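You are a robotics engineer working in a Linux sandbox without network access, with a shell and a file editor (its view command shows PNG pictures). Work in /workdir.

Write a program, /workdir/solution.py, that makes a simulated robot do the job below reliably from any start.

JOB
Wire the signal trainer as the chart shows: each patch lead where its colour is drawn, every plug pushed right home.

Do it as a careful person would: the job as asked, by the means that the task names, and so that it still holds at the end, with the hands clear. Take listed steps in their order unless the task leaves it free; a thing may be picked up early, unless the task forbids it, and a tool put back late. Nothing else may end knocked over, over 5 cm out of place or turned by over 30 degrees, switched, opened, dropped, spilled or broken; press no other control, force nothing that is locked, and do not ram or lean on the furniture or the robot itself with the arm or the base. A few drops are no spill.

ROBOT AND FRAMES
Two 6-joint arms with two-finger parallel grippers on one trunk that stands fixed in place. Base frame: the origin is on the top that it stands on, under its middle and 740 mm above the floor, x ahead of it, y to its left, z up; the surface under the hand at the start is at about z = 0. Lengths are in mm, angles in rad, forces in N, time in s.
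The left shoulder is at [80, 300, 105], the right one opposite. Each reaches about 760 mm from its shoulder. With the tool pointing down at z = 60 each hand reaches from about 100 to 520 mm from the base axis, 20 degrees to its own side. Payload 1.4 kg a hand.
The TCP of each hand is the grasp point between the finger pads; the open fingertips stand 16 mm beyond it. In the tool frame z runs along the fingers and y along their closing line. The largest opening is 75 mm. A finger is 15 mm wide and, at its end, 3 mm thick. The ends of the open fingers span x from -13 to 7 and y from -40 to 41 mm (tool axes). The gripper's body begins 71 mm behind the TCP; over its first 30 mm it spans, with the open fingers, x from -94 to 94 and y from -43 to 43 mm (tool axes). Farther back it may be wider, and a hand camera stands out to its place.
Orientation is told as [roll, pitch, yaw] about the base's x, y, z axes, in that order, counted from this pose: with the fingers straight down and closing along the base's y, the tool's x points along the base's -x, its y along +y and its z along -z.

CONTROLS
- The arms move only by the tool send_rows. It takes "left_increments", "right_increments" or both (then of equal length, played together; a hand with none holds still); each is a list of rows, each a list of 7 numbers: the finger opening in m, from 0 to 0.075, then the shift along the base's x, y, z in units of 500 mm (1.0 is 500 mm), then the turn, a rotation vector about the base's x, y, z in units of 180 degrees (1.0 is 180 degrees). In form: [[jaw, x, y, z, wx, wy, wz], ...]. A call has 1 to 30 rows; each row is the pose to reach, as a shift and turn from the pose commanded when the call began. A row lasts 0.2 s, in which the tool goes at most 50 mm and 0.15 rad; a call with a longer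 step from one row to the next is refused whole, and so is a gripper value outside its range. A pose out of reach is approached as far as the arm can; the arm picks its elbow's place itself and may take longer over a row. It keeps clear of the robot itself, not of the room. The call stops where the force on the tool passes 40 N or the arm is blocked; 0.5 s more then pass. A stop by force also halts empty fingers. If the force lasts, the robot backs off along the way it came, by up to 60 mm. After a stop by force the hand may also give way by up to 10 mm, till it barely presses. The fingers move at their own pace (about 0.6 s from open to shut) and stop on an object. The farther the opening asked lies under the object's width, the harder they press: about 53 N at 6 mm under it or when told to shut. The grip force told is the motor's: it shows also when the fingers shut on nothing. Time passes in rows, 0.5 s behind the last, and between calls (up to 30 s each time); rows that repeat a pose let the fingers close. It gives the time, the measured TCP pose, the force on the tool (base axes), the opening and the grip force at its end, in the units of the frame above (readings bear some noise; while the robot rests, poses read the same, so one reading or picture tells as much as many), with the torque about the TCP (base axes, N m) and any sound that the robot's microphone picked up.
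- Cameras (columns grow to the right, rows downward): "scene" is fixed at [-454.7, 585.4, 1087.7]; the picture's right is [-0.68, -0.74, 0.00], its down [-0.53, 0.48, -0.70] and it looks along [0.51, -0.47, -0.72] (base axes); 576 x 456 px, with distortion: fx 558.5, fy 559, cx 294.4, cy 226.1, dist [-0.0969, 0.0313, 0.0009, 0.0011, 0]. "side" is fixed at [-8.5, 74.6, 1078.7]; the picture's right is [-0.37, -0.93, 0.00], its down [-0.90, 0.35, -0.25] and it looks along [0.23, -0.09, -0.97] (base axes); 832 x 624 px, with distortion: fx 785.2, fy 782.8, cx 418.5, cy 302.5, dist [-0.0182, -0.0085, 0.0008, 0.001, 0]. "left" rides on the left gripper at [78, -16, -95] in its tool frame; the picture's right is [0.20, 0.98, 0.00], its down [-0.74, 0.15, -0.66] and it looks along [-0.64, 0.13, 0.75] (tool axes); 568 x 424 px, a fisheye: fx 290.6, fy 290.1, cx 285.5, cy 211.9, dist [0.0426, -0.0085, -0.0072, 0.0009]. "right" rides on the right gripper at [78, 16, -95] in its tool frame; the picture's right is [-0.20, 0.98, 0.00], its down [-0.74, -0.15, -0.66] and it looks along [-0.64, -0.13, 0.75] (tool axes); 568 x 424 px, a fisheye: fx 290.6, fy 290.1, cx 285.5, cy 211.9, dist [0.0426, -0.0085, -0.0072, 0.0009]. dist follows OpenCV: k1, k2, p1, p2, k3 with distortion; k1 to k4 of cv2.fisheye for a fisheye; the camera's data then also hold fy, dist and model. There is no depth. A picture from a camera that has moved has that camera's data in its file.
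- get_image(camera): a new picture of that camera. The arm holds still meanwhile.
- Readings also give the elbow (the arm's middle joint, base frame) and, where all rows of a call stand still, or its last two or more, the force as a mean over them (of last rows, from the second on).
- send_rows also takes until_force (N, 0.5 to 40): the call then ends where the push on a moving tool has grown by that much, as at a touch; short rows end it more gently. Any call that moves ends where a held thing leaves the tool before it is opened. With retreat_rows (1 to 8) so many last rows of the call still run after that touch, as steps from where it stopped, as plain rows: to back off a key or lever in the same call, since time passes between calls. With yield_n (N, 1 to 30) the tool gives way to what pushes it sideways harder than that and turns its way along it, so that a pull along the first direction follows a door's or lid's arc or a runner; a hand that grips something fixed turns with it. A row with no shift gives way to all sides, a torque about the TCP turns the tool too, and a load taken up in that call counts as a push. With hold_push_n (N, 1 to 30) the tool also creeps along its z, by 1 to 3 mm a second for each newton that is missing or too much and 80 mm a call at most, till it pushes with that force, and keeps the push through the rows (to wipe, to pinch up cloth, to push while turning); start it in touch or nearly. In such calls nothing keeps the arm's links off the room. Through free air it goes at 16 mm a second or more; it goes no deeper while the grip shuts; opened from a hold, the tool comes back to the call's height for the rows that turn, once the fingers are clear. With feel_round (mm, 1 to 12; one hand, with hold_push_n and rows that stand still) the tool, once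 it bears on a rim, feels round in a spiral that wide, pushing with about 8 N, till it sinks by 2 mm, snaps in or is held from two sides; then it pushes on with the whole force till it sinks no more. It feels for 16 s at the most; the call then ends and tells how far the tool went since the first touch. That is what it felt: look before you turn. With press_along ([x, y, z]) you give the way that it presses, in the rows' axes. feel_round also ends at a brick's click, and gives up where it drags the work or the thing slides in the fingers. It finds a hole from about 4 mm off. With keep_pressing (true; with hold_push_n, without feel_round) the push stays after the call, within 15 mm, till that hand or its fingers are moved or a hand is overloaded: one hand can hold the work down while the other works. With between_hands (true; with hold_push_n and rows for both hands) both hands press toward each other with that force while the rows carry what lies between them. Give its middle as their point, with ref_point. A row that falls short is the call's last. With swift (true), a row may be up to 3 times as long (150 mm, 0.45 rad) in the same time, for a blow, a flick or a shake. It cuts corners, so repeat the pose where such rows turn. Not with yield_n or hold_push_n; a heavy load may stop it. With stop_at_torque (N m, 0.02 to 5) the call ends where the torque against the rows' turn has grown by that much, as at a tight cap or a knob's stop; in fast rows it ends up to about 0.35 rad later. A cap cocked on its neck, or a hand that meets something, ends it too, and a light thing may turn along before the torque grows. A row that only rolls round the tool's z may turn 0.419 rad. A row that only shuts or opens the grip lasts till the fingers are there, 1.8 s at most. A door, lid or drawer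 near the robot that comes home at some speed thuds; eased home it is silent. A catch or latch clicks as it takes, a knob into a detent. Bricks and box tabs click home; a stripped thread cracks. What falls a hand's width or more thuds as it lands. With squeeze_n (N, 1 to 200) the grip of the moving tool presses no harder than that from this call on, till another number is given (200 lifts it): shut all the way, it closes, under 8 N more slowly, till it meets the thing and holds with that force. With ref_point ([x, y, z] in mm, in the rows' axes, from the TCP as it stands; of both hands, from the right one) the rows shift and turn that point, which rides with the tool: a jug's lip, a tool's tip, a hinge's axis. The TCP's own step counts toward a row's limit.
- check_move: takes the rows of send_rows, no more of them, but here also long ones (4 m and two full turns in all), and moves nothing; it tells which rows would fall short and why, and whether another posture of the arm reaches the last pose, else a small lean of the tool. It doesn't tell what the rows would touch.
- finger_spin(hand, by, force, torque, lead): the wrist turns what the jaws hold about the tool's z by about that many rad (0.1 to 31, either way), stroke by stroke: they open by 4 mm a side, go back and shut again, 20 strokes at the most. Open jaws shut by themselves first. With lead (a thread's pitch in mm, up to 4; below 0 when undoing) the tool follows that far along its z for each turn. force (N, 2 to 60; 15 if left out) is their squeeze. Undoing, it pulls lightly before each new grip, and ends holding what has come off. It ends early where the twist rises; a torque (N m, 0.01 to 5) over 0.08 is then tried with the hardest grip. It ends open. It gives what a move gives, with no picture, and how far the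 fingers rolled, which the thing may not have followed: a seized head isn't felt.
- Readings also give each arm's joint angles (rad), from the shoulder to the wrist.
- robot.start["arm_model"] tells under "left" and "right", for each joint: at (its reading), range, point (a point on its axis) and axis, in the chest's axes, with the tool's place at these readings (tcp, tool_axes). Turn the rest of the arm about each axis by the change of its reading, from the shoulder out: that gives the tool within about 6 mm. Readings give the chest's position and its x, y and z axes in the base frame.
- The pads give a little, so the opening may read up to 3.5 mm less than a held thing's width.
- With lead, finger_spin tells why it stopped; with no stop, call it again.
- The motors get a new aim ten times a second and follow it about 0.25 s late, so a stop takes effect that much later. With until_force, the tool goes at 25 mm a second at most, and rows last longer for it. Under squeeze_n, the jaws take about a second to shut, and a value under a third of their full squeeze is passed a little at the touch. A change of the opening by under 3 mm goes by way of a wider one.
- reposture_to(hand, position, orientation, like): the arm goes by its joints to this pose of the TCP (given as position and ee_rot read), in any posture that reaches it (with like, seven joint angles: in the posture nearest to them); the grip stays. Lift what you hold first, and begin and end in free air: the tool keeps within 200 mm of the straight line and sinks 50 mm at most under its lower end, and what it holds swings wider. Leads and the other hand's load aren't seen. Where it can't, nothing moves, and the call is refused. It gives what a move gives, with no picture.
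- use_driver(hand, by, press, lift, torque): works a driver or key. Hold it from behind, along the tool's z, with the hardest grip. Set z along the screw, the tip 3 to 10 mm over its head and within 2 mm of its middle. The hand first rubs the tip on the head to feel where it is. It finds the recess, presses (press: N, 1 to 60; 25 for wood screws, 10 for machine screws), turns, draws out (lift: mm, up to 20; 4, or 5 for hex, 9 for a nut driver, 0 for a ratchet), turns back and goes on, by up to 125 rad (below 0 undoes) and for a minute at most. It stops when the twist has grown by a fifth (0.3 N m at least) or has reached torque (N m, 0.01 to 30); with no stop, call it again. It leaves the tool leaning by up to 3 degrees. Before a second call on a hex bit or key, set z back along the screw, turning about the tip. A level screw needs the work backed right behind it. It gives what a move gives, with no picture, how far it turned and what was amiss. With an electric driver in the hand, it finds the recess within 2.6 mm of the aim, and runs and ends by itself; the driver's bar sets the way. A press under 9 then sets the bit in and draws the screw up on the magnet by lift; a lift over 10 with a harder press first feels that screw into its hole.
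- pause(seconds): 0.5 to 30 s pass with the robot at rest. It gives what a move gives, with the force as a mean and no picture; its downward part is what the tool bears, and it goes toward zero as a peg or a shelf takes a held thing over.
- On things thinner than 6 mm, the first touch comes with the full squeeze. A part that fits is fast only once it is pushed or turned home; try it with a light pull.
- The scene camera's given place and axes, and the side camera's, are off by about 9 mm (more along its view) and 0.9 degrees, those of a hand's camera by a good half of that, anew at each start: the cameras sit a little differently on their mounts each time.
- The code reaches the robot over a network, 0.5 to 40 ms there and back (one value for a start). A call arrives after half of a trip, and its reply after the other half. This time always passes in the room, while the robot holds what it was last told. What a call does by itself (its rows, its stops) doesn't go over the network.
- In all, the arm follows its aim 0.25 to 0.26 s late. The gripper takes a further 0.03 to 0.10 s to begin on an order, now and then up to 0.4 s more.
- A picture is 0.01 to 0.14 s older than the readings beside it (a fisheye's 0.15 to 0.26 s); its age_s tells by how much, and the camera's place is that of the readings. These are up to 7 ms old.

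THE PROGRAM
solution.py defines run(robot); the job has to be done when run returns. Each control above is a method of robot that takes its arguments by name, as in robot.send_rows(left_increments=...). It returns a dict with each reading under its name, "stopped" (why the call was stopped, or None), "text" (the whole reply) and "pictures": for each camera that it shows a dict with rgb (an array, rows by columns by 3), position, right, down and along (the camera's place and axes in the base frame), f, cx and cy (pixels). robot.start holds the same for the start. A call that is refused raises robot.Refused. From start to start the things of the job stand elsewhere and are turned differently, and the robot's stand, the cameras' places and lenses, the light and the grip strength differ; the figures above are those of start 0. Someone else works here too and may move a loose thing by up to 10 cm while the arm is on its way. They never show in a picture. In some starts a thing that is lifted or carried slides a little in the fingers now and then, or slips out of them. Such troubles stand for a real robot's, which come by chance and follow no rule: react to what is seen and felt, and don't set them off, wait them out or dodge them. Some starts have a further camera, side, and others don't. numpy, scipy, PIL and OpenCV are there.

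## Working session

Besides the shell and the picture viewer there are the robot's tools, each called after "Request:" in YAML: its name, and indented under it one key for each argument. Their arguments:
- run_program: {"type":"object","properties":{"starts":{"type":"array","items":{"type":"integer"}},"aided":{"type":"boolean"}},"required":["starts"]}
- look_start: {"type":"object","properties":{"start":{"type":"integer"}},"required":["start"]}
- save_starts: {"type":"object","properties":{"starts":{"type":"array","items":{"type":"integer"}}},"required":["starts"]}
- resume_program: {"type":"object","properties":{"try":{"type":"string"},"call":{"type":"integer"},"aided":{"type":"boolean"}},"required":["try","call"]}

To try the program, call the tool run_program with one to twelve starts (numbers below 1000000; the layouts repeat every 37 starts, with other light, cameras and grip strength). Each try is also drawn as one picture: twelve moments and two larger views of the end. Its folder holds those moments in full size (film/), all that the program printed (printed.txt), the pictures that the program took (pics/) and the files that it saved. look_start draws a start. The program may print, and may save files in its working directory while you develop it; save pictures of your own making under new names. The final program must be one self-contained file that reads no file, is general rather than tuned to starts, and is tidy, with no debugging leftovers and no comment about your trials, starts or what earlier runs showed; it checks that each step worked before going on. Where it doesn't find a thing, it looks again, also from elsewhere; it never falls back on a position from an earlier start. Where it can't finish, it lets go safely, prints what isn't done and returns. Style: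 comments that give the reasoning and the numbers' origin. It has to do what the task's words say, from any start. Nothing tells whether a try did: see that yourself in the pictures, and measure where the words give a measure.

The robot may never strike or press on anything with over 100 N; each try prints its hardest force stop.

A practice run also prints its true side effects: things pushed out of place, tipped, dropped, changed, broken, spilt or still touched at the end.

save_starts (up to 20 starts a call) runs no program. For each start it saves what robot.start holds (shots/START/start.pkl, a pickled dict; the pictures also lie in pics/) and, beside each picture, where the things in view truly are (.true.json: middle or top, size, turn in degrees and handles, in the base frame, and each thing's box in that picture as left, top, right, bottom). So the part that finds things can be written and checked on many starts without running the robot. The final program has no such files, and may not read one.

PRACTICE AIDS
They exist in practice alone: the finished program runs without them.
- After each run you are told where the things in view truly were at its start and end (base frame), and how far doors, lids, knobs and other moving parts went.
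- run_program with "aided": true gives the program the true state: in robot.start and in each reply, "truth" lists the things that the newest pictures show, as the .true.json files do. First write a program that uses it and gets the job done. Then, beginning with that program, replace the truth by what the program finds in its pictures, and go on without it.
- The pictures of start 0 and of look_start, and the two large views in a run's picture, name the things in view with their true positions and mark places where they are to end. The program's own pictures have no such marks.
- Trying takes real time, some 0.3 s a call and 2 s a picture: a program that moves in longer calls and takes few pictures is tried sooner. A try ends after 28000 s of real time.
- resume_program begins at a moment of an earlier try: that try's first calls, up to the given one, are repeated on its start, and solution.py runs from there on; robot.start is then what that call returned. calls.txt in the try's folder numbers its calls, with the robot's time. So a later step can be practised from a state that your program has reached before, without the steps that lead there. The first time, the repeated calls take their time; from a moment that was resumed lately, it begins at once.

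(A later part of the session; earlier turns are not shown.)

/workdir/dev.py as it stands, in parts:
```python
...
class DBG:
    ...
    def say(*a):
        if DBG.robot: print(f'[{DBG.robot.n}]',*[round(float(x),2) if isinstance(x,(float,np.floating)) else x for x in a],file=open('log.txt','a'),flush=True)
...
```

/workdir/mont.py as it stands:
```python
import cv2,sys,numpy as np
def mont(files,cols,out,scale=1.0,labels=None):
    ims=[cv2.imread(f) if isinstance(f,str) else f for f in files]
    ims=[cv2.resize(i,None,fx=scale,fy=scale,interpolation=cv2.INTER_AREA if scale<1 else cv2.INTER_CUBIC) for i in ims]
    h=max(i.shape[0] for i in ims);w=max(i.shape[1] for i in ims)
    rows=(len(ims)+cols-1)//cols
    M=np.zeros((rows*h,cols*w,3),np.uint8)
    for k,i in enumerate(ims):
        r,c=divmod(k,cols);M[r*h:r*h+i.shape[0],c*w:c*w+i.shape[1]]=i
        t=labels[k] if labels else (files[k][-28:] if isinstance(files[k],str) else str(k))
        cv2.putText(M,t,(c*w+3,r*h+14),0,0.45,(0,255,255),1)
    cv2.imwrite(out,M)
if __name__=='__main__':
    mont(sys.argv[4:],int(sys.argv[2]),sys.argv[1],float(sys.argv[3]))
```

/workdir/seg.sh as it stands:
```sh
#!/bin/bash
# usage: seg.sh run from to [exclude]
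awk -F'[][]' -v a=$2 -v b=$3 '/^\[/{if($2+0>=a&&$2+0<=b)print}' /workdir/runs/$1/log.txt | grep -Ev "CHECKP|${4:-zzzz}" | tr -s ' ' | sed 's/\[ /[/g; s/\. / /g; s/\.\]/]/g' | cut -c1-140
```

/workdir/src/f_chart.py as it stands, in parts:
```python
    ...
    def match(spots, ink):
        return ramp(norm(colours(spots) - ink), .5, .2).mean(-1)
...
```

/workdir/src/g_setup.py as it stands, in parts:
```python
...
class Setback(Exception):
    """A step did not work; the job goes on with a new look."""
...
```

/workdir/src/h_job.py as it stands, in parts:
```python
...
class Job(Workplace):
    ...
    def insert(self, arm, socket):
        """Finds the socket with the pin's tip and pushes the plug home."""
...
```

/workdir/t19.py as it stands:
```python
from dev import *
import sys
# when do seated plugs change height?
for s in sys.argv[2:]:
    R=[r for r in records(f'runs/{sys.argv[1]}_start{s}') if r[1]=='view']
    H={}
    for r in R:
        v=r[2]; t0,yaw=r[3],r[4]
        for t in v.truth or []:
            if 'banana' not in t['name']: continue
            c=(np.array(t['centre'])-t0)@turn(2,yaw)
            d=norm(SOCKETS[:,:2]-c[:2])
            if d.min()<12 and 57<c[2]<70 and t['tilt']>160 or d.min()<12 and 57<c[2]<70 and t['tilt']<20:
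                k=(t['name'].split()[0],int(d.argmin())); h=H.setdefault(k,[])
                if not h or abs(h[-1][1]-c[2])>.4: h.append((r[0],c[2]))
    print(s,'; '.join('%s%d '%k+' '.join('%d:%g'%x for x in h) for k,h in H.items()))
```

View /workdir/v/a.png

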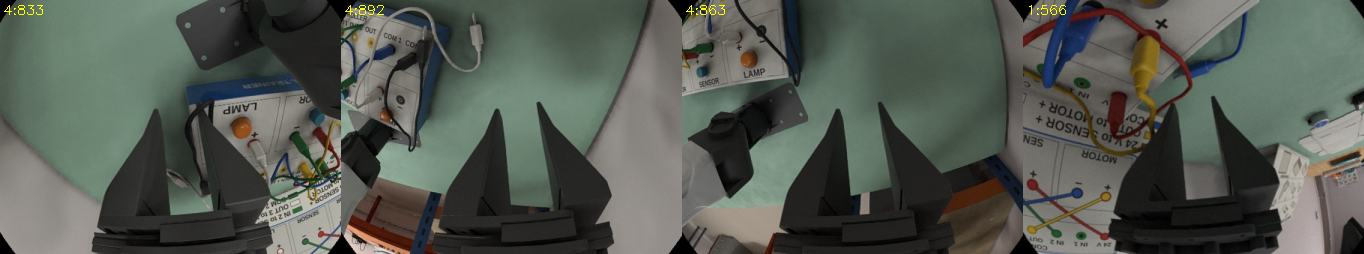

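```bash
cd /workdir && cat >> dev.py <<'E'
import traceback
_connect=Job.connect
def _safe(self,colour):
    try: _connect(self,colour)
    except Setback: raise
    except Exception:
        DBG.say('BUG',traceback.format_exc()[-700:]); raise Setback('bug')
Job.connect=_safe
E
python3 -m pyflakes --version 2>/dev/null; python3 -c "
import sys;sys.path.insert(0,'.');from dev import *;print('ok')"; cat solution.py
```

```text
ok
import sys
sys.path.insert(0,'/workdir')
from dev import *
```

Request:
run_program:
  starts: [0,1,5,10,16,21,3,7,9,13,19,24]
  aided: true

```text
start 0: the program ran to its end; ended at 1788 s after 965 calls; force stops 0; side effects: none; picture: runs/036_start0/film.png
truly, at the start (base frame, mm): red patch lead middle [176.0, 173.0, 3.0]; red banana plug middle [140.0, 76.0, 6.0], turned -105.0 degrees; red banana plug middle [179.0, 69.0, 6.0], turned -107.0 degrees; green patch lead middle [174.0, -263.0, 3.0]; green banana plug middle [128.0, -171.0, 6.0], turned -65.0 degrees; green banana plug middle [166.0, -160.0, 6.0], turned -74.0 degrees; yellow patch lead middle [316.0, 271.0, 3.0]; yellow banana plug middle [323.0, 168.0, 6.0], turned -59.0 degrees; yellow banana plug middle [362.0, 178.0, 6.0], turned -78.0 degrees; white patch lead middle [393.0, -386.0, 4.0]; white banana plug middle [339.0, -294.0, 6.0], turned -90.0 degrees; white banana plug middle [378.0, -286.0, 6.0], turned 125.0 degrees; blue patch lead middle [456.0, 305.0, 3.0]; blue banana plug middle [407.0, 214.0, 6.0], turned -110.0 degrees; blue banana plug middle [445.0, 202.0, 6.0], turned -102.0 degrees; black patch lead middle [447.0, -365.0, 4.0]
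truly, at the end (base frame, mm): red patch lead middle [155.0, 159.0, 15.0]; red banana plug middle [128.0, 57.0, 6.0], turned -6.0 degrees; red banana plug middle [161.0, 92.0, 8.0], turned 58.0 degrees; green patch lead middle [305.0, 1.0, 85.0]; green banana plug middle [363.0, 9.0, 60.0], turned -86.0 degrees; green banana plug middle [296.0, -62.0, 60.0], turned 81.0 degrees; yellow patch lead middle [288.0, 12.0, 92.0]; yellow banana plug middle [295.0, 71.0, 60.0], turned 119.0 degrees; yellow banana plug middle [363.0, -25.0, 60.0], turned -85.0 degrees; white patch lead middle [340.0, -187.0, 69.0]; white banana plug middle [297.0, -120.0, 60.0], turned -87.0 degrees; white banana plug middle [325.0, -230.0, 21.0], turned 111.0 degrees; blue patch lead middle [311.0, 112.0, 67.0]; blue banana plug middle [295.0, 33.0, 60.0], turned 75.0 degrees; blue banana plug middle [402.0, 151.0, 6.0], turned 119.0 degrees; black patch lead middle [324.0, -203.0, 59.0]

start 1: the program ran to its end; ended at 1505 s after 765 calls; force stops 0; side effects: none; picture: runs/036_start1/film.png
truly, at the start (base frame, mm): red patch lead middle [233.0, 291.0, 3.0]; red banana plug middle [213.0, 189.0, 6.0], turned -96.0 degrees; red banana plug middle [253.0, 189.0, 6.0], turned -98.0 degrees; green patch lead middle [181.0, -274.0, 3.0]; green banana plug middle [213.0, -176.0, 6.0], turned -110.0 degrees; green banana plug middle [248.0, -196.0, 6.0], turned -119.0 degrees; yellow patch lead middle [321.0, 248.0, 3.0]; yellow banana plug middle [301.0, 147.0, 6.0], turned -75.0 degrees; yellow banana plug middle [341.0, 147.0, 6.0], turned -93.0 degrees; white patch lead middle [303.0, -342.0, 3.0]; white banana plug middle [290.0, -240.0, 6.0], turned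 -84.0 degrees; white banana plug middle [330.0, -242.0, 6.0], turned -93.0 degrees; blue patch lead middle [408.0, 271.0, 3.0]; blue banana plug middle [389.0, 169.0, 6.0], turned -93.0 degrees; blue banana plug middle [429.0, 169.0, 6.0], turned -85.0 degrees; black patch lead middle [475.0, -384.0, 3.0]
truly, at the end (base frame, mm): red patch lead middle [366.0, 41.0, 105.0]; red banana plug middle [350.0, -34.0, 60.0], turned -97.0 degrees; red banana plug middle [418.0, 69.0, 60.0], turned 146.0 degrees; green patch lead middle [282.0, -73.0, 37.0]; green banana plug middle [247.0, -49.0, 8.0], turned -168.0 degrees; green banana plug middle [350.0, -72.0, 60.0], turned -11.0 degrees; yellow patch lead middle [308.0, 24.0, 66.0]; yellow banana plug middle [268.0, -32.0, 10.0], turned 41.0 degrees; yellow banana plug middle [351.0, 61.0, 60.0], turned -178.0 degrees; white patch lead middle [303.0, -342.0, 3.0]; white banana plug middle [290.0, -240.0, 6.0], turned -84.0 degrees; white banana plug middle [330.0, -242.0, 6.0], turned -93.0 degrees; blue patch lead middle [290.0, 21.0, 53.0]; blue banana plug middle [309.0, 104.0, 9.0], turned -72.0 degrees; blue banana plug middle [350.0, 23.0, 60.0], turned -94.0 degrees; black patch lead middle [475.0, -384.0, 3.0]

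start 5: the program ran to its end; ended at 1506 s after 772 calls; force stops 2, the hardest at 41 N; side effects: none; picture: runs/036_start5/film.png
truly, at the start (base frame, mm): red patch lead middle [244.0, 260.0, 3.0]; red banana plug middle [254.0, 156.0, 6.0], turned -79.0 degrees; red banana plug middle [292.0, 168.0, 6.0], turned -81.0 degrees; green patch lead middle [271.0, -393.0, 3.0]; green banana plug middle [232.0, -297.0, 6.0], turned -69.0 degrees; green banana plug middle [271.0, -290.0, 6.0], turned -78.0 degrees; yellow patch lead middle [378.0, 253.0, 3.0]; yellow banana plug middle [345.0, 155.0, 6.0], turned -82.0 degrees; yellow banana plug middle [385.0, 149.0, 6.0], turned -101.0 degrees; white patch lead middle [402.0, -358.0, 3.0]; white banana plug middle [342.0, -274.0, 6.0], turned -72.0 degrees; white banana plug middle [379.0, -257.0, 6.0], turned -93.0 degrees; blue patch lead middle [445.0, 270.0, 3.0]; blue banana plug middle [422.0, 170.0, 6.0], turned -95.0 degrees; blue banana plug middle [462.0, 169.0, 6.0], turned -87.0 degrees; black patch lead middle [426.0, -401.0, 4.0]
truly, at the end (base frame, mm): red patch lead middle [237.0, 243.0, 5.0]; red banana plug middle [200.0, 143.0, 6.0], turned 39.0 degrees; red banana plug middle [312.0, 191.0, 8.0], turned 66.0 degrees; green patch lead middle [338.0, 52.0, 72.0]; green banana plug middle [377.0, 98.0, 60.0], turned -89.0 degrees; green banana plug middle [341.0, 7.0, 61.0], turned 21.0 degrees; yellow patch lead middle [350.0, 86.0, 74.0]; yellow banana plug middle [293.0, 131.0, 60.0], turned 93.0 degrees; yellow banana plug middle [390.0, 65.0, 60.0], turned 177.0 degrees; white patch lead middle [402.0, -358.0, 3.0]; white banana plug middle [342.0, -274.0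, 6.0], turned -72.0 degrees; white banana plug middle [379.0, -257.0, 6.0], turned -93.0 degrees; blue patch lead middle [314.0, 179.0, 33.0]; blue banana plug middle [323.0, 51.0, 60.0], turned 160.0 degrees; blue banana plug middle [423.0, 203.0, 12.0], turned -109.0 degrees; black patch lead middle [426.0, -401.0, 4.0]

start 10: the program ran to its end; ended at 1507 s after 795 calls; force stops 0; side effects: none; picture: runs/036_start10/film.png
truly, at the start (base frame, mm): red patch lead middle [149.0, 275.0, 3.0]; red banana plug middle [114.0, 177.0, 6.0], turned -104.0 degrees; red banana plug middle [153.0, 171.0, 6.0], turned -106.0 degrees; green patch lead middle [195.0, -321.0, 3.0]; green banana plug middle [171.0, -220.0, 6.0], turned -78.0 degrees; green banana plug middle [211.0, -219.0, 6.0], turned -87.0 degrees; yellow patch lead middle [282.0, 299.0, 3.0]; yellow banana plug middle [258.0, 198.0, 6.0], turned -77.0 degrees; yellow banana plug middle [298.0, 197.0, 6.0], turned -95.0 degrees; white patch lead middle [283.0, -333.0, 3.0]; white banana plug middle [286.0, -230.0, 6.0], turned -93.0 degrees; white banana plug middle [325.0, -238.0, 6.0], turned -102.0 degrees; blue patch lead middle [375.0, 327.0, 3.0]; blue banana plug middle [365.0, 225.0, 6.0], turned -88.0 degrees; blue banana plug middle [404.0, 228.0, 6.0], turned -80.0 degrees; black patch lead middle [423.0, -292.0, 3.0]
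truly, at the end (base frame, mm): red patch lead middle [248.0, 93.0, 82.0]; red banana plug middle [266.0, 23.0, 60.0], turned 17.0 degrees; red banana plug middle [326.0, 130.0, 63.0], turned 154.0 degrees; green patch lead middle [269.0, 30.0, 85.0]; green banana plug middle [330.0, 60.0, 60.0], turned 45.0 degrees; green banana plug middle [268.0, -15.0, 60.0], turned 69.0 degrees; yellow patch lead middle [327.0, 94.0, 76.0]; yellow banana plug middle [333.0, 25.0, 60.0], turned -164.0 degrees; white patch lead middle [217.0, -110.0, 39.0]; white banana plug middle [272.0, -72.0, 60.0], turned 6.0 degrees; white banana plug middle [290.0, -183.0, 8.0], turned -71.0 degrees; blue patch lead middle [331.0, 29.0, 86.0]; blue banana plug middle [262.0, 80.0, 60.0], turned 70.0 degrees; blue banana plug middle [340.0, -79.0, 60.0], turned -121.0 degrees; black patch lead middle [311.0, -66.0, 79.0]; black banana plug middle [341.0, -114.0, 60.0], turned 82.0 degrees

start 16: the program ran to its end; ended at 1564 s after 828 calls; force stops 1, the hardest at 40 N; side effects: none; picture: runs/036_start16/film.png
truly, at the start (base frame, mm): red patch lead middle [241.0, 287.0, 3.0]; red banana plug middle [222.0, 185.0, 6.0], turned -95.0 degrees; red banana plug middle [262.0, 186.0, 6.0], turned -97.0 degrees; green patch lead middle [261.0, -375.0, 3.0]; green banana plug middle [235.0, -275.0, 6.0], turned -72.0 degrees; green banana plug middle [273.0, -272.0, 6.0], turned -74.0 degrees; yellow patch lead middle [189.0, 172.0, 3.0]; yellow banana plug middle [204.0, 70.0, 6.0], turned -55.0 degrees; yellow banana plug middle [242.0, 83.0, 6.0], turned -74.0 degrees; white patch lead middle [306.0, -383.0, 4.0]; white banana plug middle [316.0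, -278.0, 6.0], turned -3.0 degrees; white banana plug middle [352.0, -292.0, 6.0], turned -18.0 degrees; blue patch lead middle [424.0, 259.0, 3.0]; blue banana plug middle [392.0, 161.0, 6.0], turned -100.0 degrees; blue banana plug middle [431.0, 156.0, 6.0], turned -92.0 degrees; black patch lead middle [431.0, -398.0, 3.0]
truly, at the end (base frame, mm): red patch lead middle [358.0, 44.0, 72.0]; red banana plug middle [341.0, -30.0, 60.0], turned -88.0 degrees; red banana plug middle [409.0, 74.0, 60.0], turned 147.0 degrees; green patch lead middle [348.0, -10.0, 77.0]; green banana plug middle [408.0, 4.0, 60.0], turned -86.0 degrees; green banana plug middle [341.0, -68.0, 60.0], turned -3.0 degrees; yellow patch lead middle [379.0, 66.0, 77.0]; yellow banana plug middle [408.0, -31.0, 60.0], turned 21.0 degrees; yellow banana plug middle [341.0, 65.0, 61.0], turned 111.0 degrees; white patch lead middle [274.0, -350.0, 13.0]; white banana plug middle [318.0, -298.0, 10.0], turned 21.0 degrees; white banana plug middle [348.0, -280.0, 6.0], turned -71.0 degrees; blue patch lead middle [363.0, -60.0, 83.0]; blue banana plug middle [342.0, 27.0, 62.0], turned 139.0 degrees; blue banana plug middle [409.0, -136.0, 60.0], turned 28.0 degrees; black patch lead middle [351.0, -127.0, 81.0]

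start 21: the program ran to its end; ended at 1534 s after 710 calls; force stops 0; side effects: none; picture: runs/036_start21/film.png
truly, at the start (base frame, mm): red patch lead middle [170.0, 234.0, 3.0]; red banana plug middle [97.0, 161.0, 6.0], turned -130.0 degrees; red banana plug middle [130.0, 139.0, 6.0], turned -132.0 degrees; green patch lead middle [186.0, -322.0, 3.0]; green banana plug middle [144.0, -227.0, 6.0], turned -68.0 degrees; green banana plug middle [183.0, -219.0, 6.0], turned -77.0 degrees; yellow patch lead middle [273.0, 334.0, 3.0]; yellow banana plug middle [266.0, 231.0, 6.0], turned -67.0 degrees; yellow banana plug middle [306.0, 236.0, 6.0], turned -86.0 degrees; white patch lead middle [337.0, -338.0, 3.0]; white banana plug middle [292.0, -241.0, 6.0], turned -79.0 degrees; white banana plug middle [330.0, -239.0, 6.0], turned 80.0 degrees; blue patch lead middle [354.0, 338.0, 3.0]; blue banana plug middle [387.0, 240.0, 6.0], turned -64.0 degrees; blue banana plug middle [421.0, 260.0, 6.0], turned -56.0 degrees; black patch lead middle [383.0, -304.0, 4.0]
truly, at the end (base frame, mm): red patch lead middle [244.0, 96.0, 76.0]; red banana plug middle [267.0, 17.0, 60.0], turned 97.0 degrees; red banana plug middle [310.0, 133.0, 60.0], turned 147.0 degrees; green patch lead middle [267.0, 36.0, 92.0]; green banana plug middle [325.0, 64.0, 60.0], turned -79.0 degrees; green banana plug middle [275.0, -19.0, 60.0], turned 17.0 degrees; yellow patch lead middle [322.0, 98.0, 73.0]; yellow banana plug middle [247.0, 110.0, 60.0], turned 123.0 degrees; yellow banana plug middle [333.0, 30.0, 60.0], turned -159.0 degrees; white patch lead middle [301.0, -123.0, 57.0]; white banana plug middle [200.0, -186.0, 6.0],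 turned -174.0 degrees; white banana plug middle [288.0, -76.0, 60.0], turned -61.0 degrees; blue patch lead middle [330.0, 33.0, 87.0]; blue banana plug middle [255.0, 73.0, 60.0], turned 77.0 degrees; blue banana plug middle [355.0, -72.0, 60.0], turned -146.0 degrees; black patch lead middle [327.0, -145.0, 65.0]

start 3: the program ran to its end; ended at 1077 s after 640 calls; force stops 0; side effects: none; picture: runs/036_start3/film.png
truly, at the start (base frame, mm): red patch lead middle [169.0, -90.0, 3.0]; red banana plug middle [130.0, -186.0, 6.0], turned -107.0 degrees; red banana plug middle [169.0, -194.0, 6.0], turned -109.0 degrees; green patch lead middle [144.0, -611.0, 3.0]; green banana plug middle [88.0, -524.0, 6.0], turned -59.0 degrees; green banana plug middle [125.0, -509.0, 6.0], turned -68.0 degrees; yellow patch lead middle [287.0, -18.0, 3.0]; yellow banana plug middle [257.0, -117.0, 6.0], turned -80.0 degrees; yellow banana plug middle [297.0, -121.0, 6.0], turned -99.0 degrees; white patch lead middle [263.0, -662.0, 3.0]; white banana plug middle [257.0, -558.0, 6.0], turned -89.0 degrees; white banana plug middle [297.0, -564.0, 6.0], turned -98.0 degrees; blue patch lead middle [368.0, -24.0, 3.0]; blue banana plug middle [338.0, -123.0, 6.0], turned -99.0 degrees; blue banana plug middle [378.0, -127.0, 6.0], turned -91.0 degrees; black patch lead middle [424.0, -678.0, 3.0]
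truly, at the end (base frame, mm): red patch lead middle [374.0, -314.0, 94.0]; red banana plug middle [301.0, -341.0, 60.0], turned -146.0 degrees; red banana plug middle [365.0, -236.0, 60.0], turned 10.0 degrees; green patch lead middle [354.0, -315.0, 79.0]; green banana plug middle [367.0, -305.0, 60.0], turned 3.0 degrees; green banana plug middle [302.0, -379.0, 60.0], turned 165.0 degrees; yellow patch lead middle [368.0, -300.0, 81.0]; yellow banana plug middle [368.0, -340.0, 60.0], turned -157.0 degrees; yellow banana plug middle [298.0, -246.0, 60.0], turned 10.0 degrees; white patch lead middle [358.0, -383.0, 92.0]; white banana plug middle [371.0, -410.0, 62.0], turned -18.0 degrees; white banana plug middle [304.0, -436.0, 60.0], turned 112.0 degrees; blue patch lead middle [358.0, -390.0, 84.0]; blue banana plug middle [300.0, -284.0, 60.0], turned 77.0 degrees; blue banana plug middle [372.0, -445.0, 60.0], turned -3.0 degrees; black patch lead middle [348.0, -435.0, 73.0]

start 7: the program ran to its end; ended at 1183 s after 653 calls; force stops 0; side effects: none; picture: runs/036_start7/film.png
truly, at the start (base frame, mm): red patch lead middle [142.0, -73.0, 3.0]; red banana plug middle [149.0, -177.0, 6.0], turned -80.0 degrees; red banana plug middle [188.0, -166.0, 6.0], turned -83.0 degrees; green patch lead middle [247.0, -663.0, 3.0]; green banana plug middle [184.0, -581.0, 6.0], turned -54.0 degrees; green banana plug middle [220.0, -563.0, 6.0], turned -63.0 degrees; yellow patch lead middle [305.0, -7.0, 3.0]; yellow banana plug middle [325.0, -108.0, 6.0], turned -52.0 degrees; yellow banana plug middle [362.0, -93.0, 6.0], turned -71.0 degrees; white patch lead middle [380.0, -660.0, 3.0]; white banana plug middle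 [329.0, -570.0, 6.0], turned -62.0 degrees; white banana plug middle [368.0, -557.0, 6.0], turned -70.0 degrees; blue patch lead middle [408.0, -39.0, 3.0]; blue banana plug middle [421.0, -142.0, 6.0], turned -75.0 degrees; blue banana plug middle [459.0, -129.0, 6.0], turned -67.0 degrees; black patch lead middle [455.0, -632.0, 3.0]
truly, at the end (base frame, mm): red patch lead middle [404.0, -293.0, 89.0]; red banana plug middle [388.0, -213.0, 60.0], turned 5.0 degrees; red banana plug middle [324.0, -318.0, 60.0], turned 8.0 degrees; green patch lead middle [387.0, -304.0, 78.0]; green banana plug middle [390.0, -283.0, 60.0], turned 2.0 degrees; green banana plug middle [324.0, -356.0, 60.0], turned 173.0 degrees; yellow patch lead middle [398.0, -235.0, 90.0]; yellow banana plug middle [321.0, -223.0, 60.0], turned 11.0 degrees; yellow banana plug middle [391.0, -318.0, 60.0], turned 108.0 degrees; white patch lead middle [359.0, -351.0, 119.0]; white banana plug middle [392.0, -388.0, 60.0], turned -97.0 degrees; white banana plug middle [326.0, -413.0, 60.0], turned 107.0 degrees; blue patch lead middle [353.0, -351.0, 98.0]; blue banana plug middle [322.0, -261.0, 60.0], turned 1.0 degrees; blue banana plug middle [393.0, -423.0, 60.0], turned -90.0 degrees; black patch lead middle [345.0, -424.0, 83.0]

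start 9: the program ran to its end; ended at 1581 s after 856 calls; force stops 0; side effects: none; picture: runs/036_start9/film.png
truly, at the start (base frame, mm): red patch lead middle [272.0, -25.0, 3.0]; red banana plug middle [270.0, -128.0, 6.0], turned -85.0 degrees; red banana plug middle [310.0, -121.0, 6.0], turned -87.0 degrees; green patch lead middle [206.0, -569.0, 3.0]; green banana plug middle [184.0, -468.0, 6.0], turned -79.0 degrees; green banana plug middle [224.0, -467.0, 6.0], turned -88.0 degrees; yellow patch lead middle [384.0, -29.0, 3.0]; yellow banana plug middle [362.0, -131.0, 6.0], turned -76.0 degrees; yellow banana plug middle [402.0, -132.0, 6.0], turned -95.0 degrees; white patch lead middle [302.0, -635.0, 3.0]; white banana plug middle [308.0, -532.0, 6.0], turned -95.0 degrees; white banana plug middle [347.0, -542.0, 6.0], turned -104.0 degrees; blue patch lead middle [563.0, -22.0, 3.0]; blue banana plug middle [501.0, -104.0, 6.0], turned -119.0 degrees; blue banana plug middle [536.0, -122.0, 6.0], turned -111.0 degrees; black patch lead middle [487.0, -679.0, 3.0]
truly, at the end (base frame, mm): red patch lead middle [476.0, -306.0, 106.0]; red banana plug middle [403.0, -330.0, 60.0], turned -152.0 degrees; red banana plug middle [471.0, -227.0, 60.0], turned 9.0 degrees; green patch lead middle [471.0, -354.0, 72.0]; green banana plug middle [471.0, -297.0, 60.0], turned 141.0 degrees; green banana plug middle [403.0, -368.0, 60.0], turned 166.0 degrees; yellow patch lead middle [457.0, -301.0, 96.0]; yellow banana plug middle [470.0, -332.0, 61.0], turned -85.0 degrees; yellow banana plug middle [404.0, -235.0, 60.0], turned 8.0 degrees; white patch lead middle [302.0, -635.0, 3.0]; white banana plug middle [308.0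, -532.0, 6.0], turned -94.0 degrees; white banana plug middle [347.0, -542.0, 6.0], turned -104.0 degrees; blue patch lead middle [417.0, -371.0, 86.0]; blue banana plug middle [404.0, -273.0, 60.0], turned 66.0 degrees; blue banana plug middle [470.0, -436.0, 60.0], turned -28.0 degrees; black patch lead middle [541.0, -494.0, 90.0]
truly, parts that move: white spares box right front ear turns from 90 (shut) to 0 (open) degrees: -0 at the start, -0 to -0 on the way, -0 at the end; white spares box right side turns from 90 (shut) to 0 (open) degrees: -0 at the start, -0 to -0 on the way, -0 at the end

start 13: the program ran to its end; ended at 1711 s after 917 calls; force stops 0; side effects: none; picture: runs/036_start13/film.png
truly, at the start (base frame, mm): red patch lead middle [187.0, -144.0, 3.0]; red banana plug middle [165.0, -245.0, 6.0], turned -97.0 degrees; red banana plug middle [205.0, -246.0, 6.0], turned -99.0 degrees; green patch lead middle [285.0, -712.0, 3.0]; green banana plug middle [229.0, -625.0, 6.0], turned -59.0 degrees; green banana plug middle [266.0, -610.0, 6.0], turned -68.0 degrees; yellow patch lead middle [400.0, -66.0, 4.0]; yellow banana plug middle [373.0, -167.0, 6.0], turned -44.0 degrees; yellow banana plug middle [413.0, -167.0, 6.0], turned 79.0 degrees; white patch lead middle [421.0, -719.0, 3.0]; white banana plug middle [371.0, -629.0, 6.0], turned -63.0 degrees; white banana plug middle [409.0, -617.0, 6.0], turned -72.0 degrees; blue patch lead middle [453.0, -66.0, 4.0]; blue banana plug middle [453.0, -167.0, 6.0], turned 14.0 degrees; blue banana plug middle [492.0, -164.0, 6.0], turned -60.0 degrees; black patch lead middle [495.0, -727.0, 3.0]
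truly, at the end (base frame, mm): red patch lead middle [398.0, -362.0, 82.0]; red banana plug middle [389.0, -280.0, 60.0], turned -6.0 degrees; red banana plug middle [320.0, -382.0, 60.0], turned 4.0 degrees; green patch lead middle [388.0, -380.0, 73.0]; green banana plug middle [388.0, -350.0, 60.0], turned -11.0 degrees; green banana plug middle [319.0, -420.0, 60.0], turned 160.0 degrees; yellow patch lead middle [386.0, -317.0, 77.0]; yellow banana plug middle [322.0, -287.0, 60.0], turned -5.0 degrees; yellow banana plug middle [387.0, -385.0, 63.0], turned -88.0 degrees; white patch lead middle [399.0, -467.0, 84.0]; white banana plug middle [384.0, -455.0, 60.0], turned -87.0 degrees; white banana plug middle [317.0, -477.0, 60.0], turned 109.0 degrees; blue patch lead middle [352.0, -374.0, 91.0]; blue banana plug middle [384.0, -490.0, 60.0], turned 58.0 degrees; blue banana plug middle [321.0, -325.0, 60.0], turned 175.0 degrees; black patch lead middle [330.0, -518.0, 111.0]

start 19: the program ran to its end; ended at 1523 s after 870 calls; force stops 0; side effects: none; picture: runs/036_start19/film.png
truly, at the start (base frame, mm): red patch lead middle [115.0, -81.0, 3.0]; red banana plug middle [89.0, -181.0, 6.0], turned -99.0 degrees; red banana plug middle [129.0, -183.0, 6.0], turned -101.0 degrees; green patch lead middle [71.0, -556.0, 3.0]; green banana plug middle [93.0, -455.0, 6.0], turned -104.0 degrees; green banana plug middle [130.0, -471.0, 6.0], turned -113.0 degrees; yellow patch lead middle [281.0, -25.0, 3.0]; yellow banana plug middle [287.0, -129.0, 6.0], turned -60.0 degrees; yellow banana plug middle [326.0, -119.0, 6.0], turned -79.0 degrees; white patch lead middle [248.0, -678.0, 3.0]; white banana plug middle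 [261.0, -575.0, 6.0], turned -99.0 degrees; white banana plug middle [299.0, -588.0, 6.0], turned -108.0 degrees; blue patch lead middle [389.0, -14.0, 3.0]; blue banana plug middle [369.0, -116.0, 6.0], turned -93.0 degrees; blue banana plug middle [409.0, -116.0, 6.0], turned -85.0 degrees; black patch lead middle [401.0, -543.0, 3.0]
truly, at the end (base frame, mm): red patch lead middle [299.0, -324.0, 103.0]; red banana plug middle [231.0, -346.0, 60.0], turned 119.0 degrees; red banana plug middle [298.0, -242.0, 63.0], turned 13.0 degrees; green patch lead middle [245.0, -311.0, 82.0]; green banana plug middle [298.0, -312.0, 60.0], turned -9.0 degrees; green banana plug middle [231.0, -384.0, 60.0], turned 137.0 degrees; yellow patch lead middle [306.0, -272.0, 76.0]; yellow banana plug middle [231.0, -251.0, 60.0], turned 52.0 degrees; yellow banana plug middle [298.0, -347.0, 60.0], turned 116.0 degrees; white patch lead middle [248.0, -678.0, 3.0]; white banana plug middle [261.0, -575.0, 6.0], turned -99.0 degrees; white banana plug middle [295.0, -587.0, 6.0], turned -87.0 degrees; blue patch lead middle [293.0, -361.0, 106.0]; blue banana plug middle [231.0, -289.0, 60.0], turned -8.0 degrees; blue banana plug middle [298.0, -452.0, 60.0], turned -89.0 degrees; black patch lead middle [343.0, -534.0, 74.0]

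start 24: the program ran to its end; ended at 1509 s after 818 calls; force stops 1, the hardest at 40 N; side effects: none; picture: runs/036_start24/film.png
truly, at the start (base frame, mm): red patch lead middle [100.0, -99.0, 3.0]; red banana plug middle [142.0, -194.0, 6.0], turned -61.0 degrees; red banana plug middle [175.0, -171.0, 6.0], turned -63.0 degrees; green patch lead middle [136.0, -548.0, 3.0]; green banana plug middle [118.0, -446.0, 6.0], turned -81.0 degrees; green banana plug middle [158.0, -447.0, 6.0], turned -90.0 degrees; yellow patch lead middle [326.0, 24.0, 3.0]; yellow banana plug middle [289.0, -72.0, 6.0], turned -85.0 degrees; yellow banana plug middle [328.0, -79.0, 6.0], turned -103.0 degrees; white patch lead middle [342.0, -599.0, 4.0]; white banana plug middle [285.0, -513.0, 6.0], turned 47.0 degrees; white banana plug middle [324.0, -496.0, 6.0], turned -4.0 degrees; blue patch lead middle [384.0, 8.0, 3.0]; blue banana plug middle [370.0, -94.0, 6.0], turned -90.0 degrees; blue banana plug middle [410.0, -92.0, 6.0], turned -82.0 degrees; black patch lead middle [358.0, -630.0, 4.0]
truly, at the end (base frame, mm): red patch lead middle [335.0, -132.0, 37.0]; red banana plug middle [199.0, -164.0, 6.0], turned -57.0 degrees; red banana plug middle [352.0, -165.0, 60.0], turned 84.0 degrees; green patch lead middle [359.0, -269.0, 77.0]; green banana plug middle [354.0, -235.0, 60.0], turned 16.0 degrees; green banana plug middle [288.0, -308.0, 60.0], turned 162.0 degrees; yellow patch lead middle [341.0, -231.0, 88.0]; yellow banana plug middle [285.0, -175.0, 60.0], turned 25.0 degrees; yellow banana plug middle [354.0, -270.0, 60.0], turned 23.0 degrees; white patch lead middle [342.0, -599.0, 4.0]; white banana plug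 middle [285.0, -513.0, 6.0], turned 47.0 degrees; white banana plug middle [324.0, -496.0, 6.0], turned -4.0 degrees; blue patch lead middle [384.0, 8.0, 3.0]; blue banana plug middle [370.0, -94.0, 6.0], turned -89.0 degrees; blue banana plug middle [410.0, -92.0, 6.0], turned -82.0 degrees; black patch lead middle [358.0, -630.0, 4.0]
```

```bash
cd /workdir; cat > sm.py <<'E'
import sys,glob,re,collections
# compact story of each run
T=collections.Counter()
for d in sorted(glob.glob(f'runs/{sys.argv[1]}_start*'),key=lambda d:int(d.split('start')[1])):
    if sys.argv[2:] and d.split('start')[1] not in sys.argv[2:]: continue
    o=[]
    for l in open(d+'/log.txt'):
        m=re.match(r'\[(\d+)\] *(.*)',l)
        if not m: continue
        n,t=m.groups(); w=t.split()
        if t.startswith('== PLAN'): o.append(f'{w[2][:3]}{w[3]}{w[4][0].upper()}@{n}')
        elif t.startswith('== MOVE'): o.append(f'MV@{n}')
        elif t.startswith('== SWEEP'): o.append('sw')
        elif t.startswith('== '): o.append(t[3:20])
        elif t.startswith('SETBACK'):
            k=[b for a,b in(('came down','down'),('not gripped','grip'),('slipped','slip'),('no loose','lost'),('cannot get','noget'),('cannot take','notake'),('held up','heldup'),('no clear','noway'),('holds the hand','taut'),('did not go','nogo'),('turned in','turned'),('not turn','noturn'),('no wall','nowall'),('not stay','nostay'),('missed','missed'),('bug','BUG'),('','?')) if a in t][0]; o.append('!'+k); T[k]+=1
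        elif t.startswith('heard pop'): o.append('POP')
        elif t.startswith('heard snap'): o.append('✓')
        elif t.startswith('STOP') and 'force' in t: o.append('FORCE@'+n)
    print(d.split('start')[1]+':',' '.join(o).replace(' ✓','✓'))
print(dict(T))
E
python3 sm.py 036; grep -h -A12 BUG runs/036*/log.txt | head -20
```

```text
0: gre11R@52✓ gre2R@99✓ yel8L@137✓ yel3L@182✓ red10L@232 !turned red10L@264 !slip red10L@292 red10L@296 !slip red10L@327 !slip blu9L@353✓ blu6L@396 !nogo blu6L@434 !taut blu6R@471 !down blu6L@485 !nogo bla7R@514✓ bla13R@575 bla13R@581✓ whi12R@637✓ MV@693 !missed MV@709 whi5R@722 sw sw sw sw sw !nogo CAP 8
1: gre11R@52✓ gre2R@111 sw sw !nogo gre2R@252 !grip gre2R@271 !slip gre2R@304 !turned yel8L@336✓ MV@389 yel3L@405 !heldup yel3R@440 !slip yel3R@471 !down yel3R@487 yel3R@495 !heldup red0L@520✓ red10L@567✓ blu9L@605 !turned blu9L@646✓ MV@705 !missed MV@721 !missed MV@737 !missed MV@753 !missed CAP 5
3: gre11R@29✓ gre2R@66 sw sw✓ yel8R@203✓ yel3R@240✓ red0R@277✓ red10R@316✓ blu9R@353✓ blu6R@392✓ bla7R@446✓ bla13R@482 !down bla13R@497✓ whi12R@536✓ whi5R@574✓ DONE 12 t 1049.7
5: gre11R@55✓ gre2R@99✓ yel8L@156✓ yel3L@193 sw✓ red0L@301 !noturn red0L@351 red0L@355 sw sw sw !nogo red0L@545 FORCE@550 !taut red0L@575 FORCE@578 !down blu9L@585 sw !slip blu9L@660 blu9L@666 !down blu9L@709 blu9L@723 !noturn CAP 4
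7: gre11R@29✓ gre2R@77✓ yel8R@124✓ yel3R@158✓ red10R@221✓ red0R@290✓ blu9R@353✓ blu6R@390✓ bla7R@436✓ bla13R@472✓ whi12R@521✓ whi5R@581✓ DONE 12 t 1156.0
9: gre11R@26✓ gre2R@73✓ yel8R@122✓ yel3R@160 sw sw sw sw sw sw !nogo MV@455 yel3R@468✓ red0R@525✓ red10R@573✓ blu9R@613✓ blu6R@660 !down blu6R@672✓ bla7R@727✓ MV@793 !missed !nostay CAP 9
10: gre11R@52✓ gre2R@97 sw sw !nogo gre2R@233✓ yel8L@289✓ yel3L@332 yel3L@336✓ red0L@401✓ red10L@455✓ blu9L@508✓ blu6L@567✓ bla7R@619✓ bla13R@660✓ whi12R@713✓ whi5R@765 !turned CAP 11
13: gre11R@28✓ gre2R@67✓ yel8R@132✓ MV@175 yel3R@188 sw✓ red10R@293✓ red0R@329✓ blu9R@380✓ blu6R@429✓ MV@471 bla7R@488 !grip MV@517 MV@532 bla7R@547✓ MV@594 !down MV@605 !down MV@616 bla13R@630✓ whi12R@680✓ whi5R@762 sw sw✓ DONE 12 t 1681.4
16: gre11R@55✓ gre2R@103✓ yel8L@145 FORCE@150✓ yel3L@191✓ red0L@238✓ red10L@284 !turned red10L@318 red10L@322 !grip red10L@340✓ blu9L@387 !down blu9L@397 !down blu9L@420✓ blu6L@474 !nogo blu6R@506✓ bla7R@556✓ bla13R@609 !turned bla13R@640✓ whi12R@695 sw sw !nogo CAP 10
19: gre11R@30✓ gre2R@82✓ yel8R@141✓ yel3R@195 !slip yel3R@222✓ red0R@262 sw✓ red10R@366 sw !turned red10R@445✓ blu9R@500 sw sw !nogo blu9R@638 blu9R@642✓ blu6R@696✓ bla7R@747 !turned bla7R@788✓ bla13R@851 bla13R@857 !grip CAP 9
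21: gre11R@54✓ gre2R@102✓ yel8L@140✓ yel3L@189✓ red0L@232✓ red10L@281✓ blu9L@354✓ blu6L@393✓ bla7R@466✓ bla13R@534✓ !nostay !nostay whi12R@656✓ CAP 11
24: gre11R@29✓ gre2R@84✓ yel8R@151✓ yel3R@194 !slip yel3R@227 sw sw !nogo yel3R@366✓ red10R@416 sw sw !nogo red10R@556 FORCE@562 sw sw sw sw sw sw !nogo red0R@781✓ CAP 5
{'turned': 8, 'slip': 8, 'nogo': 13, 'taut': 2, 'down': 10, 'missed': 6, 'grip': 4, 'heldup': 2, 'noturn': 2, 'nostay': 3}
```

```bash
cd /workdir && for s in 0 3 13; do grep CHECKP runs/036_start$s/log.txt | tail -1 | cut -c1-150; done; cat > t28.py <<'E'
import sys,glob,re,collections
# press sequences
H=collections.Counter()
for d in sorted(glob.glob(f'runs/{sys.argv[1]}_start*'),key=lambda d:int(d.split('start')[1])):
    o=[];k=0;done=False
    for l in open(d+'/log.txt'):
        m=re.match(r'\[(\d+)\] *(.*)',l)
        if not m: continue
        n,t=m.groups(); w=t.split()
        if w[0]=='peck': k=0; done=False
        if w[0]=='press' and 'snap' in t and not done: o.append(f'{w[1]}'+"'"*k); done=True; H[(k,int(w[1]))]+=1
        if w[0]=='STUCK': k+=1; o.append('S%s:%s'%(n,re.sub(r'np.float64|[() ]|\.0','',t[6:])))
    print(d.split('start')[1]+':',' '.join(o))
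print(sorted(H.items()))
E
python3 t28.py 036; python3 t19.py 036 0 1 5 10 16 21 3 7 9 13 19 24 | tr ';' '\n' | grep -E ":6[1-9]$" | tr '\n' ';'
```

```text
[705] CHECKPOINT white t 1296.5 wall 2671.49 moves,pics [2282.3  269.3] cpu 108.05
[572] CHECKPOINT white t 964.1 wall 2438.29 moves,pics [2185.   178.3] cpu 56.27
[719] CHECKPOINT white t 1273.9 wall 2984.84 moves,pics [2623.9  230.8] cpu 97.58
0: 10 14 12 14 12 S558:None 12' S619:None 18' S674:64,6 12' S772:64,4 S786:62,1 S811:62,2 S825:62,2 S856:62,0 S870:62,0
1: 14 12 12 12 12
3: 12 S101:62,1 S115:62,0 S160:66,10 S174:64,6 18 14 12 12 16 18 S428:63,4 16' 12 16 16 S611:61,1 18'
5: 12 S140:64,4 12' 12 14 S428:80,116 S442:84,91 S632:67,52 S646:64,59
7: 14 10 12 S207:64,6 10' S274:64,5 10' 16 14 14 8 12 S557:62,3 18' 16
9: 10 16 14 S194:62,2 S208:62,0 S232:61,2 S246:62,1 S268:62,3 S282:62,1 S371:62,1 S385:62,0 S408:62,2 S422:62,1 S506:61,2 20' 12 14 12 18 14
10: 12 S272:64,5 14' 14 20 16 18 S551:65,6 14' 20 14 16 S746:64,6 10'
13: 14 S115:66,8 16' 14 S236:63,4 S250:62,1 S275:63,2 18' 12 12 10 14 12 18 18 S888:66,12 20'
16: 18 14 14 16 12 16 14 14 S592:None 12' S677:None 20'
19: S67:64,5 12' S125:64,5 14' S176:64,5 16' 16 S349:64,6 12' S401:65,7 S415:64,5 S481:64,6 18' S675:64,6 16' 18 16
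21: 10 12 18 12 14 14 16 10 S512:None 12' 12 S695:65,5 16'
24: S64:64,5 14' 20 16 S400:64,4 14' S592:59,71 S625:59,71 S657:59,72 S689:59,72 S720:59,72 S752:60,71 16
[((0, 8), 1), ((0, 10), 6), ((0, 12), 24), ((0, 14), 22), ((0, 16), 15), ((0, 18), 9), ((0, 20), 3), ((1, 10), 3), ((1, 12), 7), ((1, 14), 5), ((1, 16), 5), ((1, 18), 5), ((1, 20), 3)]
 white5 772:64 786:62; red0 451:63; yellow8 187:60 416:61; blue9 467:61 526:62; white5 611:61 625:62; yellow3 194:62 232:61 246:62 506:61; yellow3 236:63 250:62 275:63 289:61 293:62 811:63;
```

```bash
cd /workdir && ./seg.sh 036_start10 108 160 "travel|pivot |pull|rub|down|gripp" | head -24; echo; ./seg.sh 036_start24 236 275 "travel|pivot |pull|rub|down|gripp" | head -14; cat > hm.py <<'E'
from dev import *
import sys
# usage: hm.py run cols start:call ...  the last held_/stuck_/over_/close_ crop at or before a call (prefix with letter h,s,o,c,m)
ims=[];L=[]
for a in sys.argv[3:]:
    k={'h':'held','s':'stuck','o':'over','m':'home','c':'close'}[a[0]]; s,n=a[1:].split(':')
    F={int(f.split(k+'_')[-1][:-4].split('_')[0]):f for f in sorted(glob.glob(f'runs/{sys.argv[1]}_start{s}/{k}_*.png'),reverse=True)}
    n=max(j for j in F if j<=int(n)); ims.append(cv2.resize(cv2.imread(F[n]),(220,220))); L.append(f'{a[0]}{s}:{n}')
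mont(ims,int(sys.argv[2]),'v/a.png',1,labels=L)
E
python3 hm.py 036 6 h1:135 h1:160 h1:245 h10:120 h10:150 h10:225 h16:720 h16:750 h16:825 h19:525 h19:560 h19:630 h24:250 h24:280 h24:360 h24:440 h24:470 h24:550 h5:380 h5:420 h5:500 h0:430 h0:510 h16:500
```

```text
[114] pivoted at [-132 -30.4 86.1] wound, spare [-162.1 115.6]
[115] held [-0.8 0 18.9] 20 -> [-1.7 0.6 18 ] 11 sc 19 far 22@37 w 11.8 truth [-1.6 -0.9 21.9] 36
[118] strain [1 24 9 9 0 0] q [92.3 75.3 80.5 141 164.3 35.8] F [7.4 11.1 4.7]
[118] hover [-0.8 0.7 -8.3] side -150.61 wound, spare [-166.3 90.4]
[119] held [-1.7 0.6 18 ] 11 -> [-2.3 0.6 18.4] 14 sc 37 far 36@32 w 11.1 truth [-5.7 -2.2 20.2] 34
[119] sight 2 tip-hole [-3.7 -0.3 11.7] mouth-kin [1.3 -0.4 -0.4]
[125] peck 0.45 [-0.4 -0 -2.4] [-2.8 -3.2 1.5]
[126] press 8 [-0.9 0.4 -2.6] [3.9 5.9 14.2] 
[130] held [-1.3 0.9 16.3] 14 -> [-1.4 0.2 16.5] 15 sc 21 far 35@24 w 11.1 truth [-3.4 -2.4 19.4] -5
[130] sight 2 tip-hole [1.5 0.9 29.8] mouth-kin [0.7 -1 -1.2]
[136] peck 0.21 [-0.4 0.4 -0.7] [-5.9 -9 5.5]
[151] held [-1.3 0.2 16.2] 15 -> [-1.5 0.9 16.7] 16 sc 35 far 32@21 w 11.1 truth [-6 -2.1 20.3] 35
[151] sight 2 tip-hole [-1.4 -0.5 14.5] mouth-kin [1.1 -0.7 -0.9]
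[155] peck 0.36 [-0.1 -1.2 -0.5] [-4.5 -4.2 1.4]
[157] == SWEEP 2 0

[236] taken [-3.5 -0 12.6] -70 truth [-4.2 0.3 13.8] -72
[238] strain [0 0 45 37 0 0] q [32.5 36.9 170.2 110.4 129.1 151.7] F [0 0.9 2.6]
[240] outside
[246] pivoted at [19.1 151.5 88.3] wound, spare [95 163.5]
[247] held [9.1 0 18.7] 19 -> [6.3 -0.4 14.8] 13 sc 52 far 53@13 w 11.6 truth [9.6 -0.3 13.4] 12
[249] strain [0 13 23 25 0 0] q [10.7 7.8 175.2 110.9 149.4 -19.1] F [7 2.1 1.7]
[249] hover [-0.4 2.2 1.9] side -165.46 wound, spare [-60.9 143.3]
[250] held [6.3 -0.4 14.8] 13 -> [6.5 -0.2 14.5] 13 sc 62 far 61@13 w 10.8 truth [6.6 2.4 13.2] 13
[250] sight 3 tip-hole [-1.3 3.1 22.3] mouth-kin [-0.2 -0.1 -0.1]
[253] peck 0.26 [-1.3 -0 -3.3] [-5.5 0.2 7.1]
[254] press 8 [-1.3 0.7 -3.5] [3.2 0.2 15.6] 
[258] held [7.9 0.2 11.3] 13 -> [10.6 0.3 11.8] 26 sc 36 far 56@26 w 10.8 truth [6.6 3 13.6] 13
[258] sight 3 tip-hole [-12.8 -1.6 17 ] mouth-kin [0.2 -0.6 0.1]
[263] peck 0.48 [-1.7 0.5 -2.6] [-8.3 -0.3 10.5]
```

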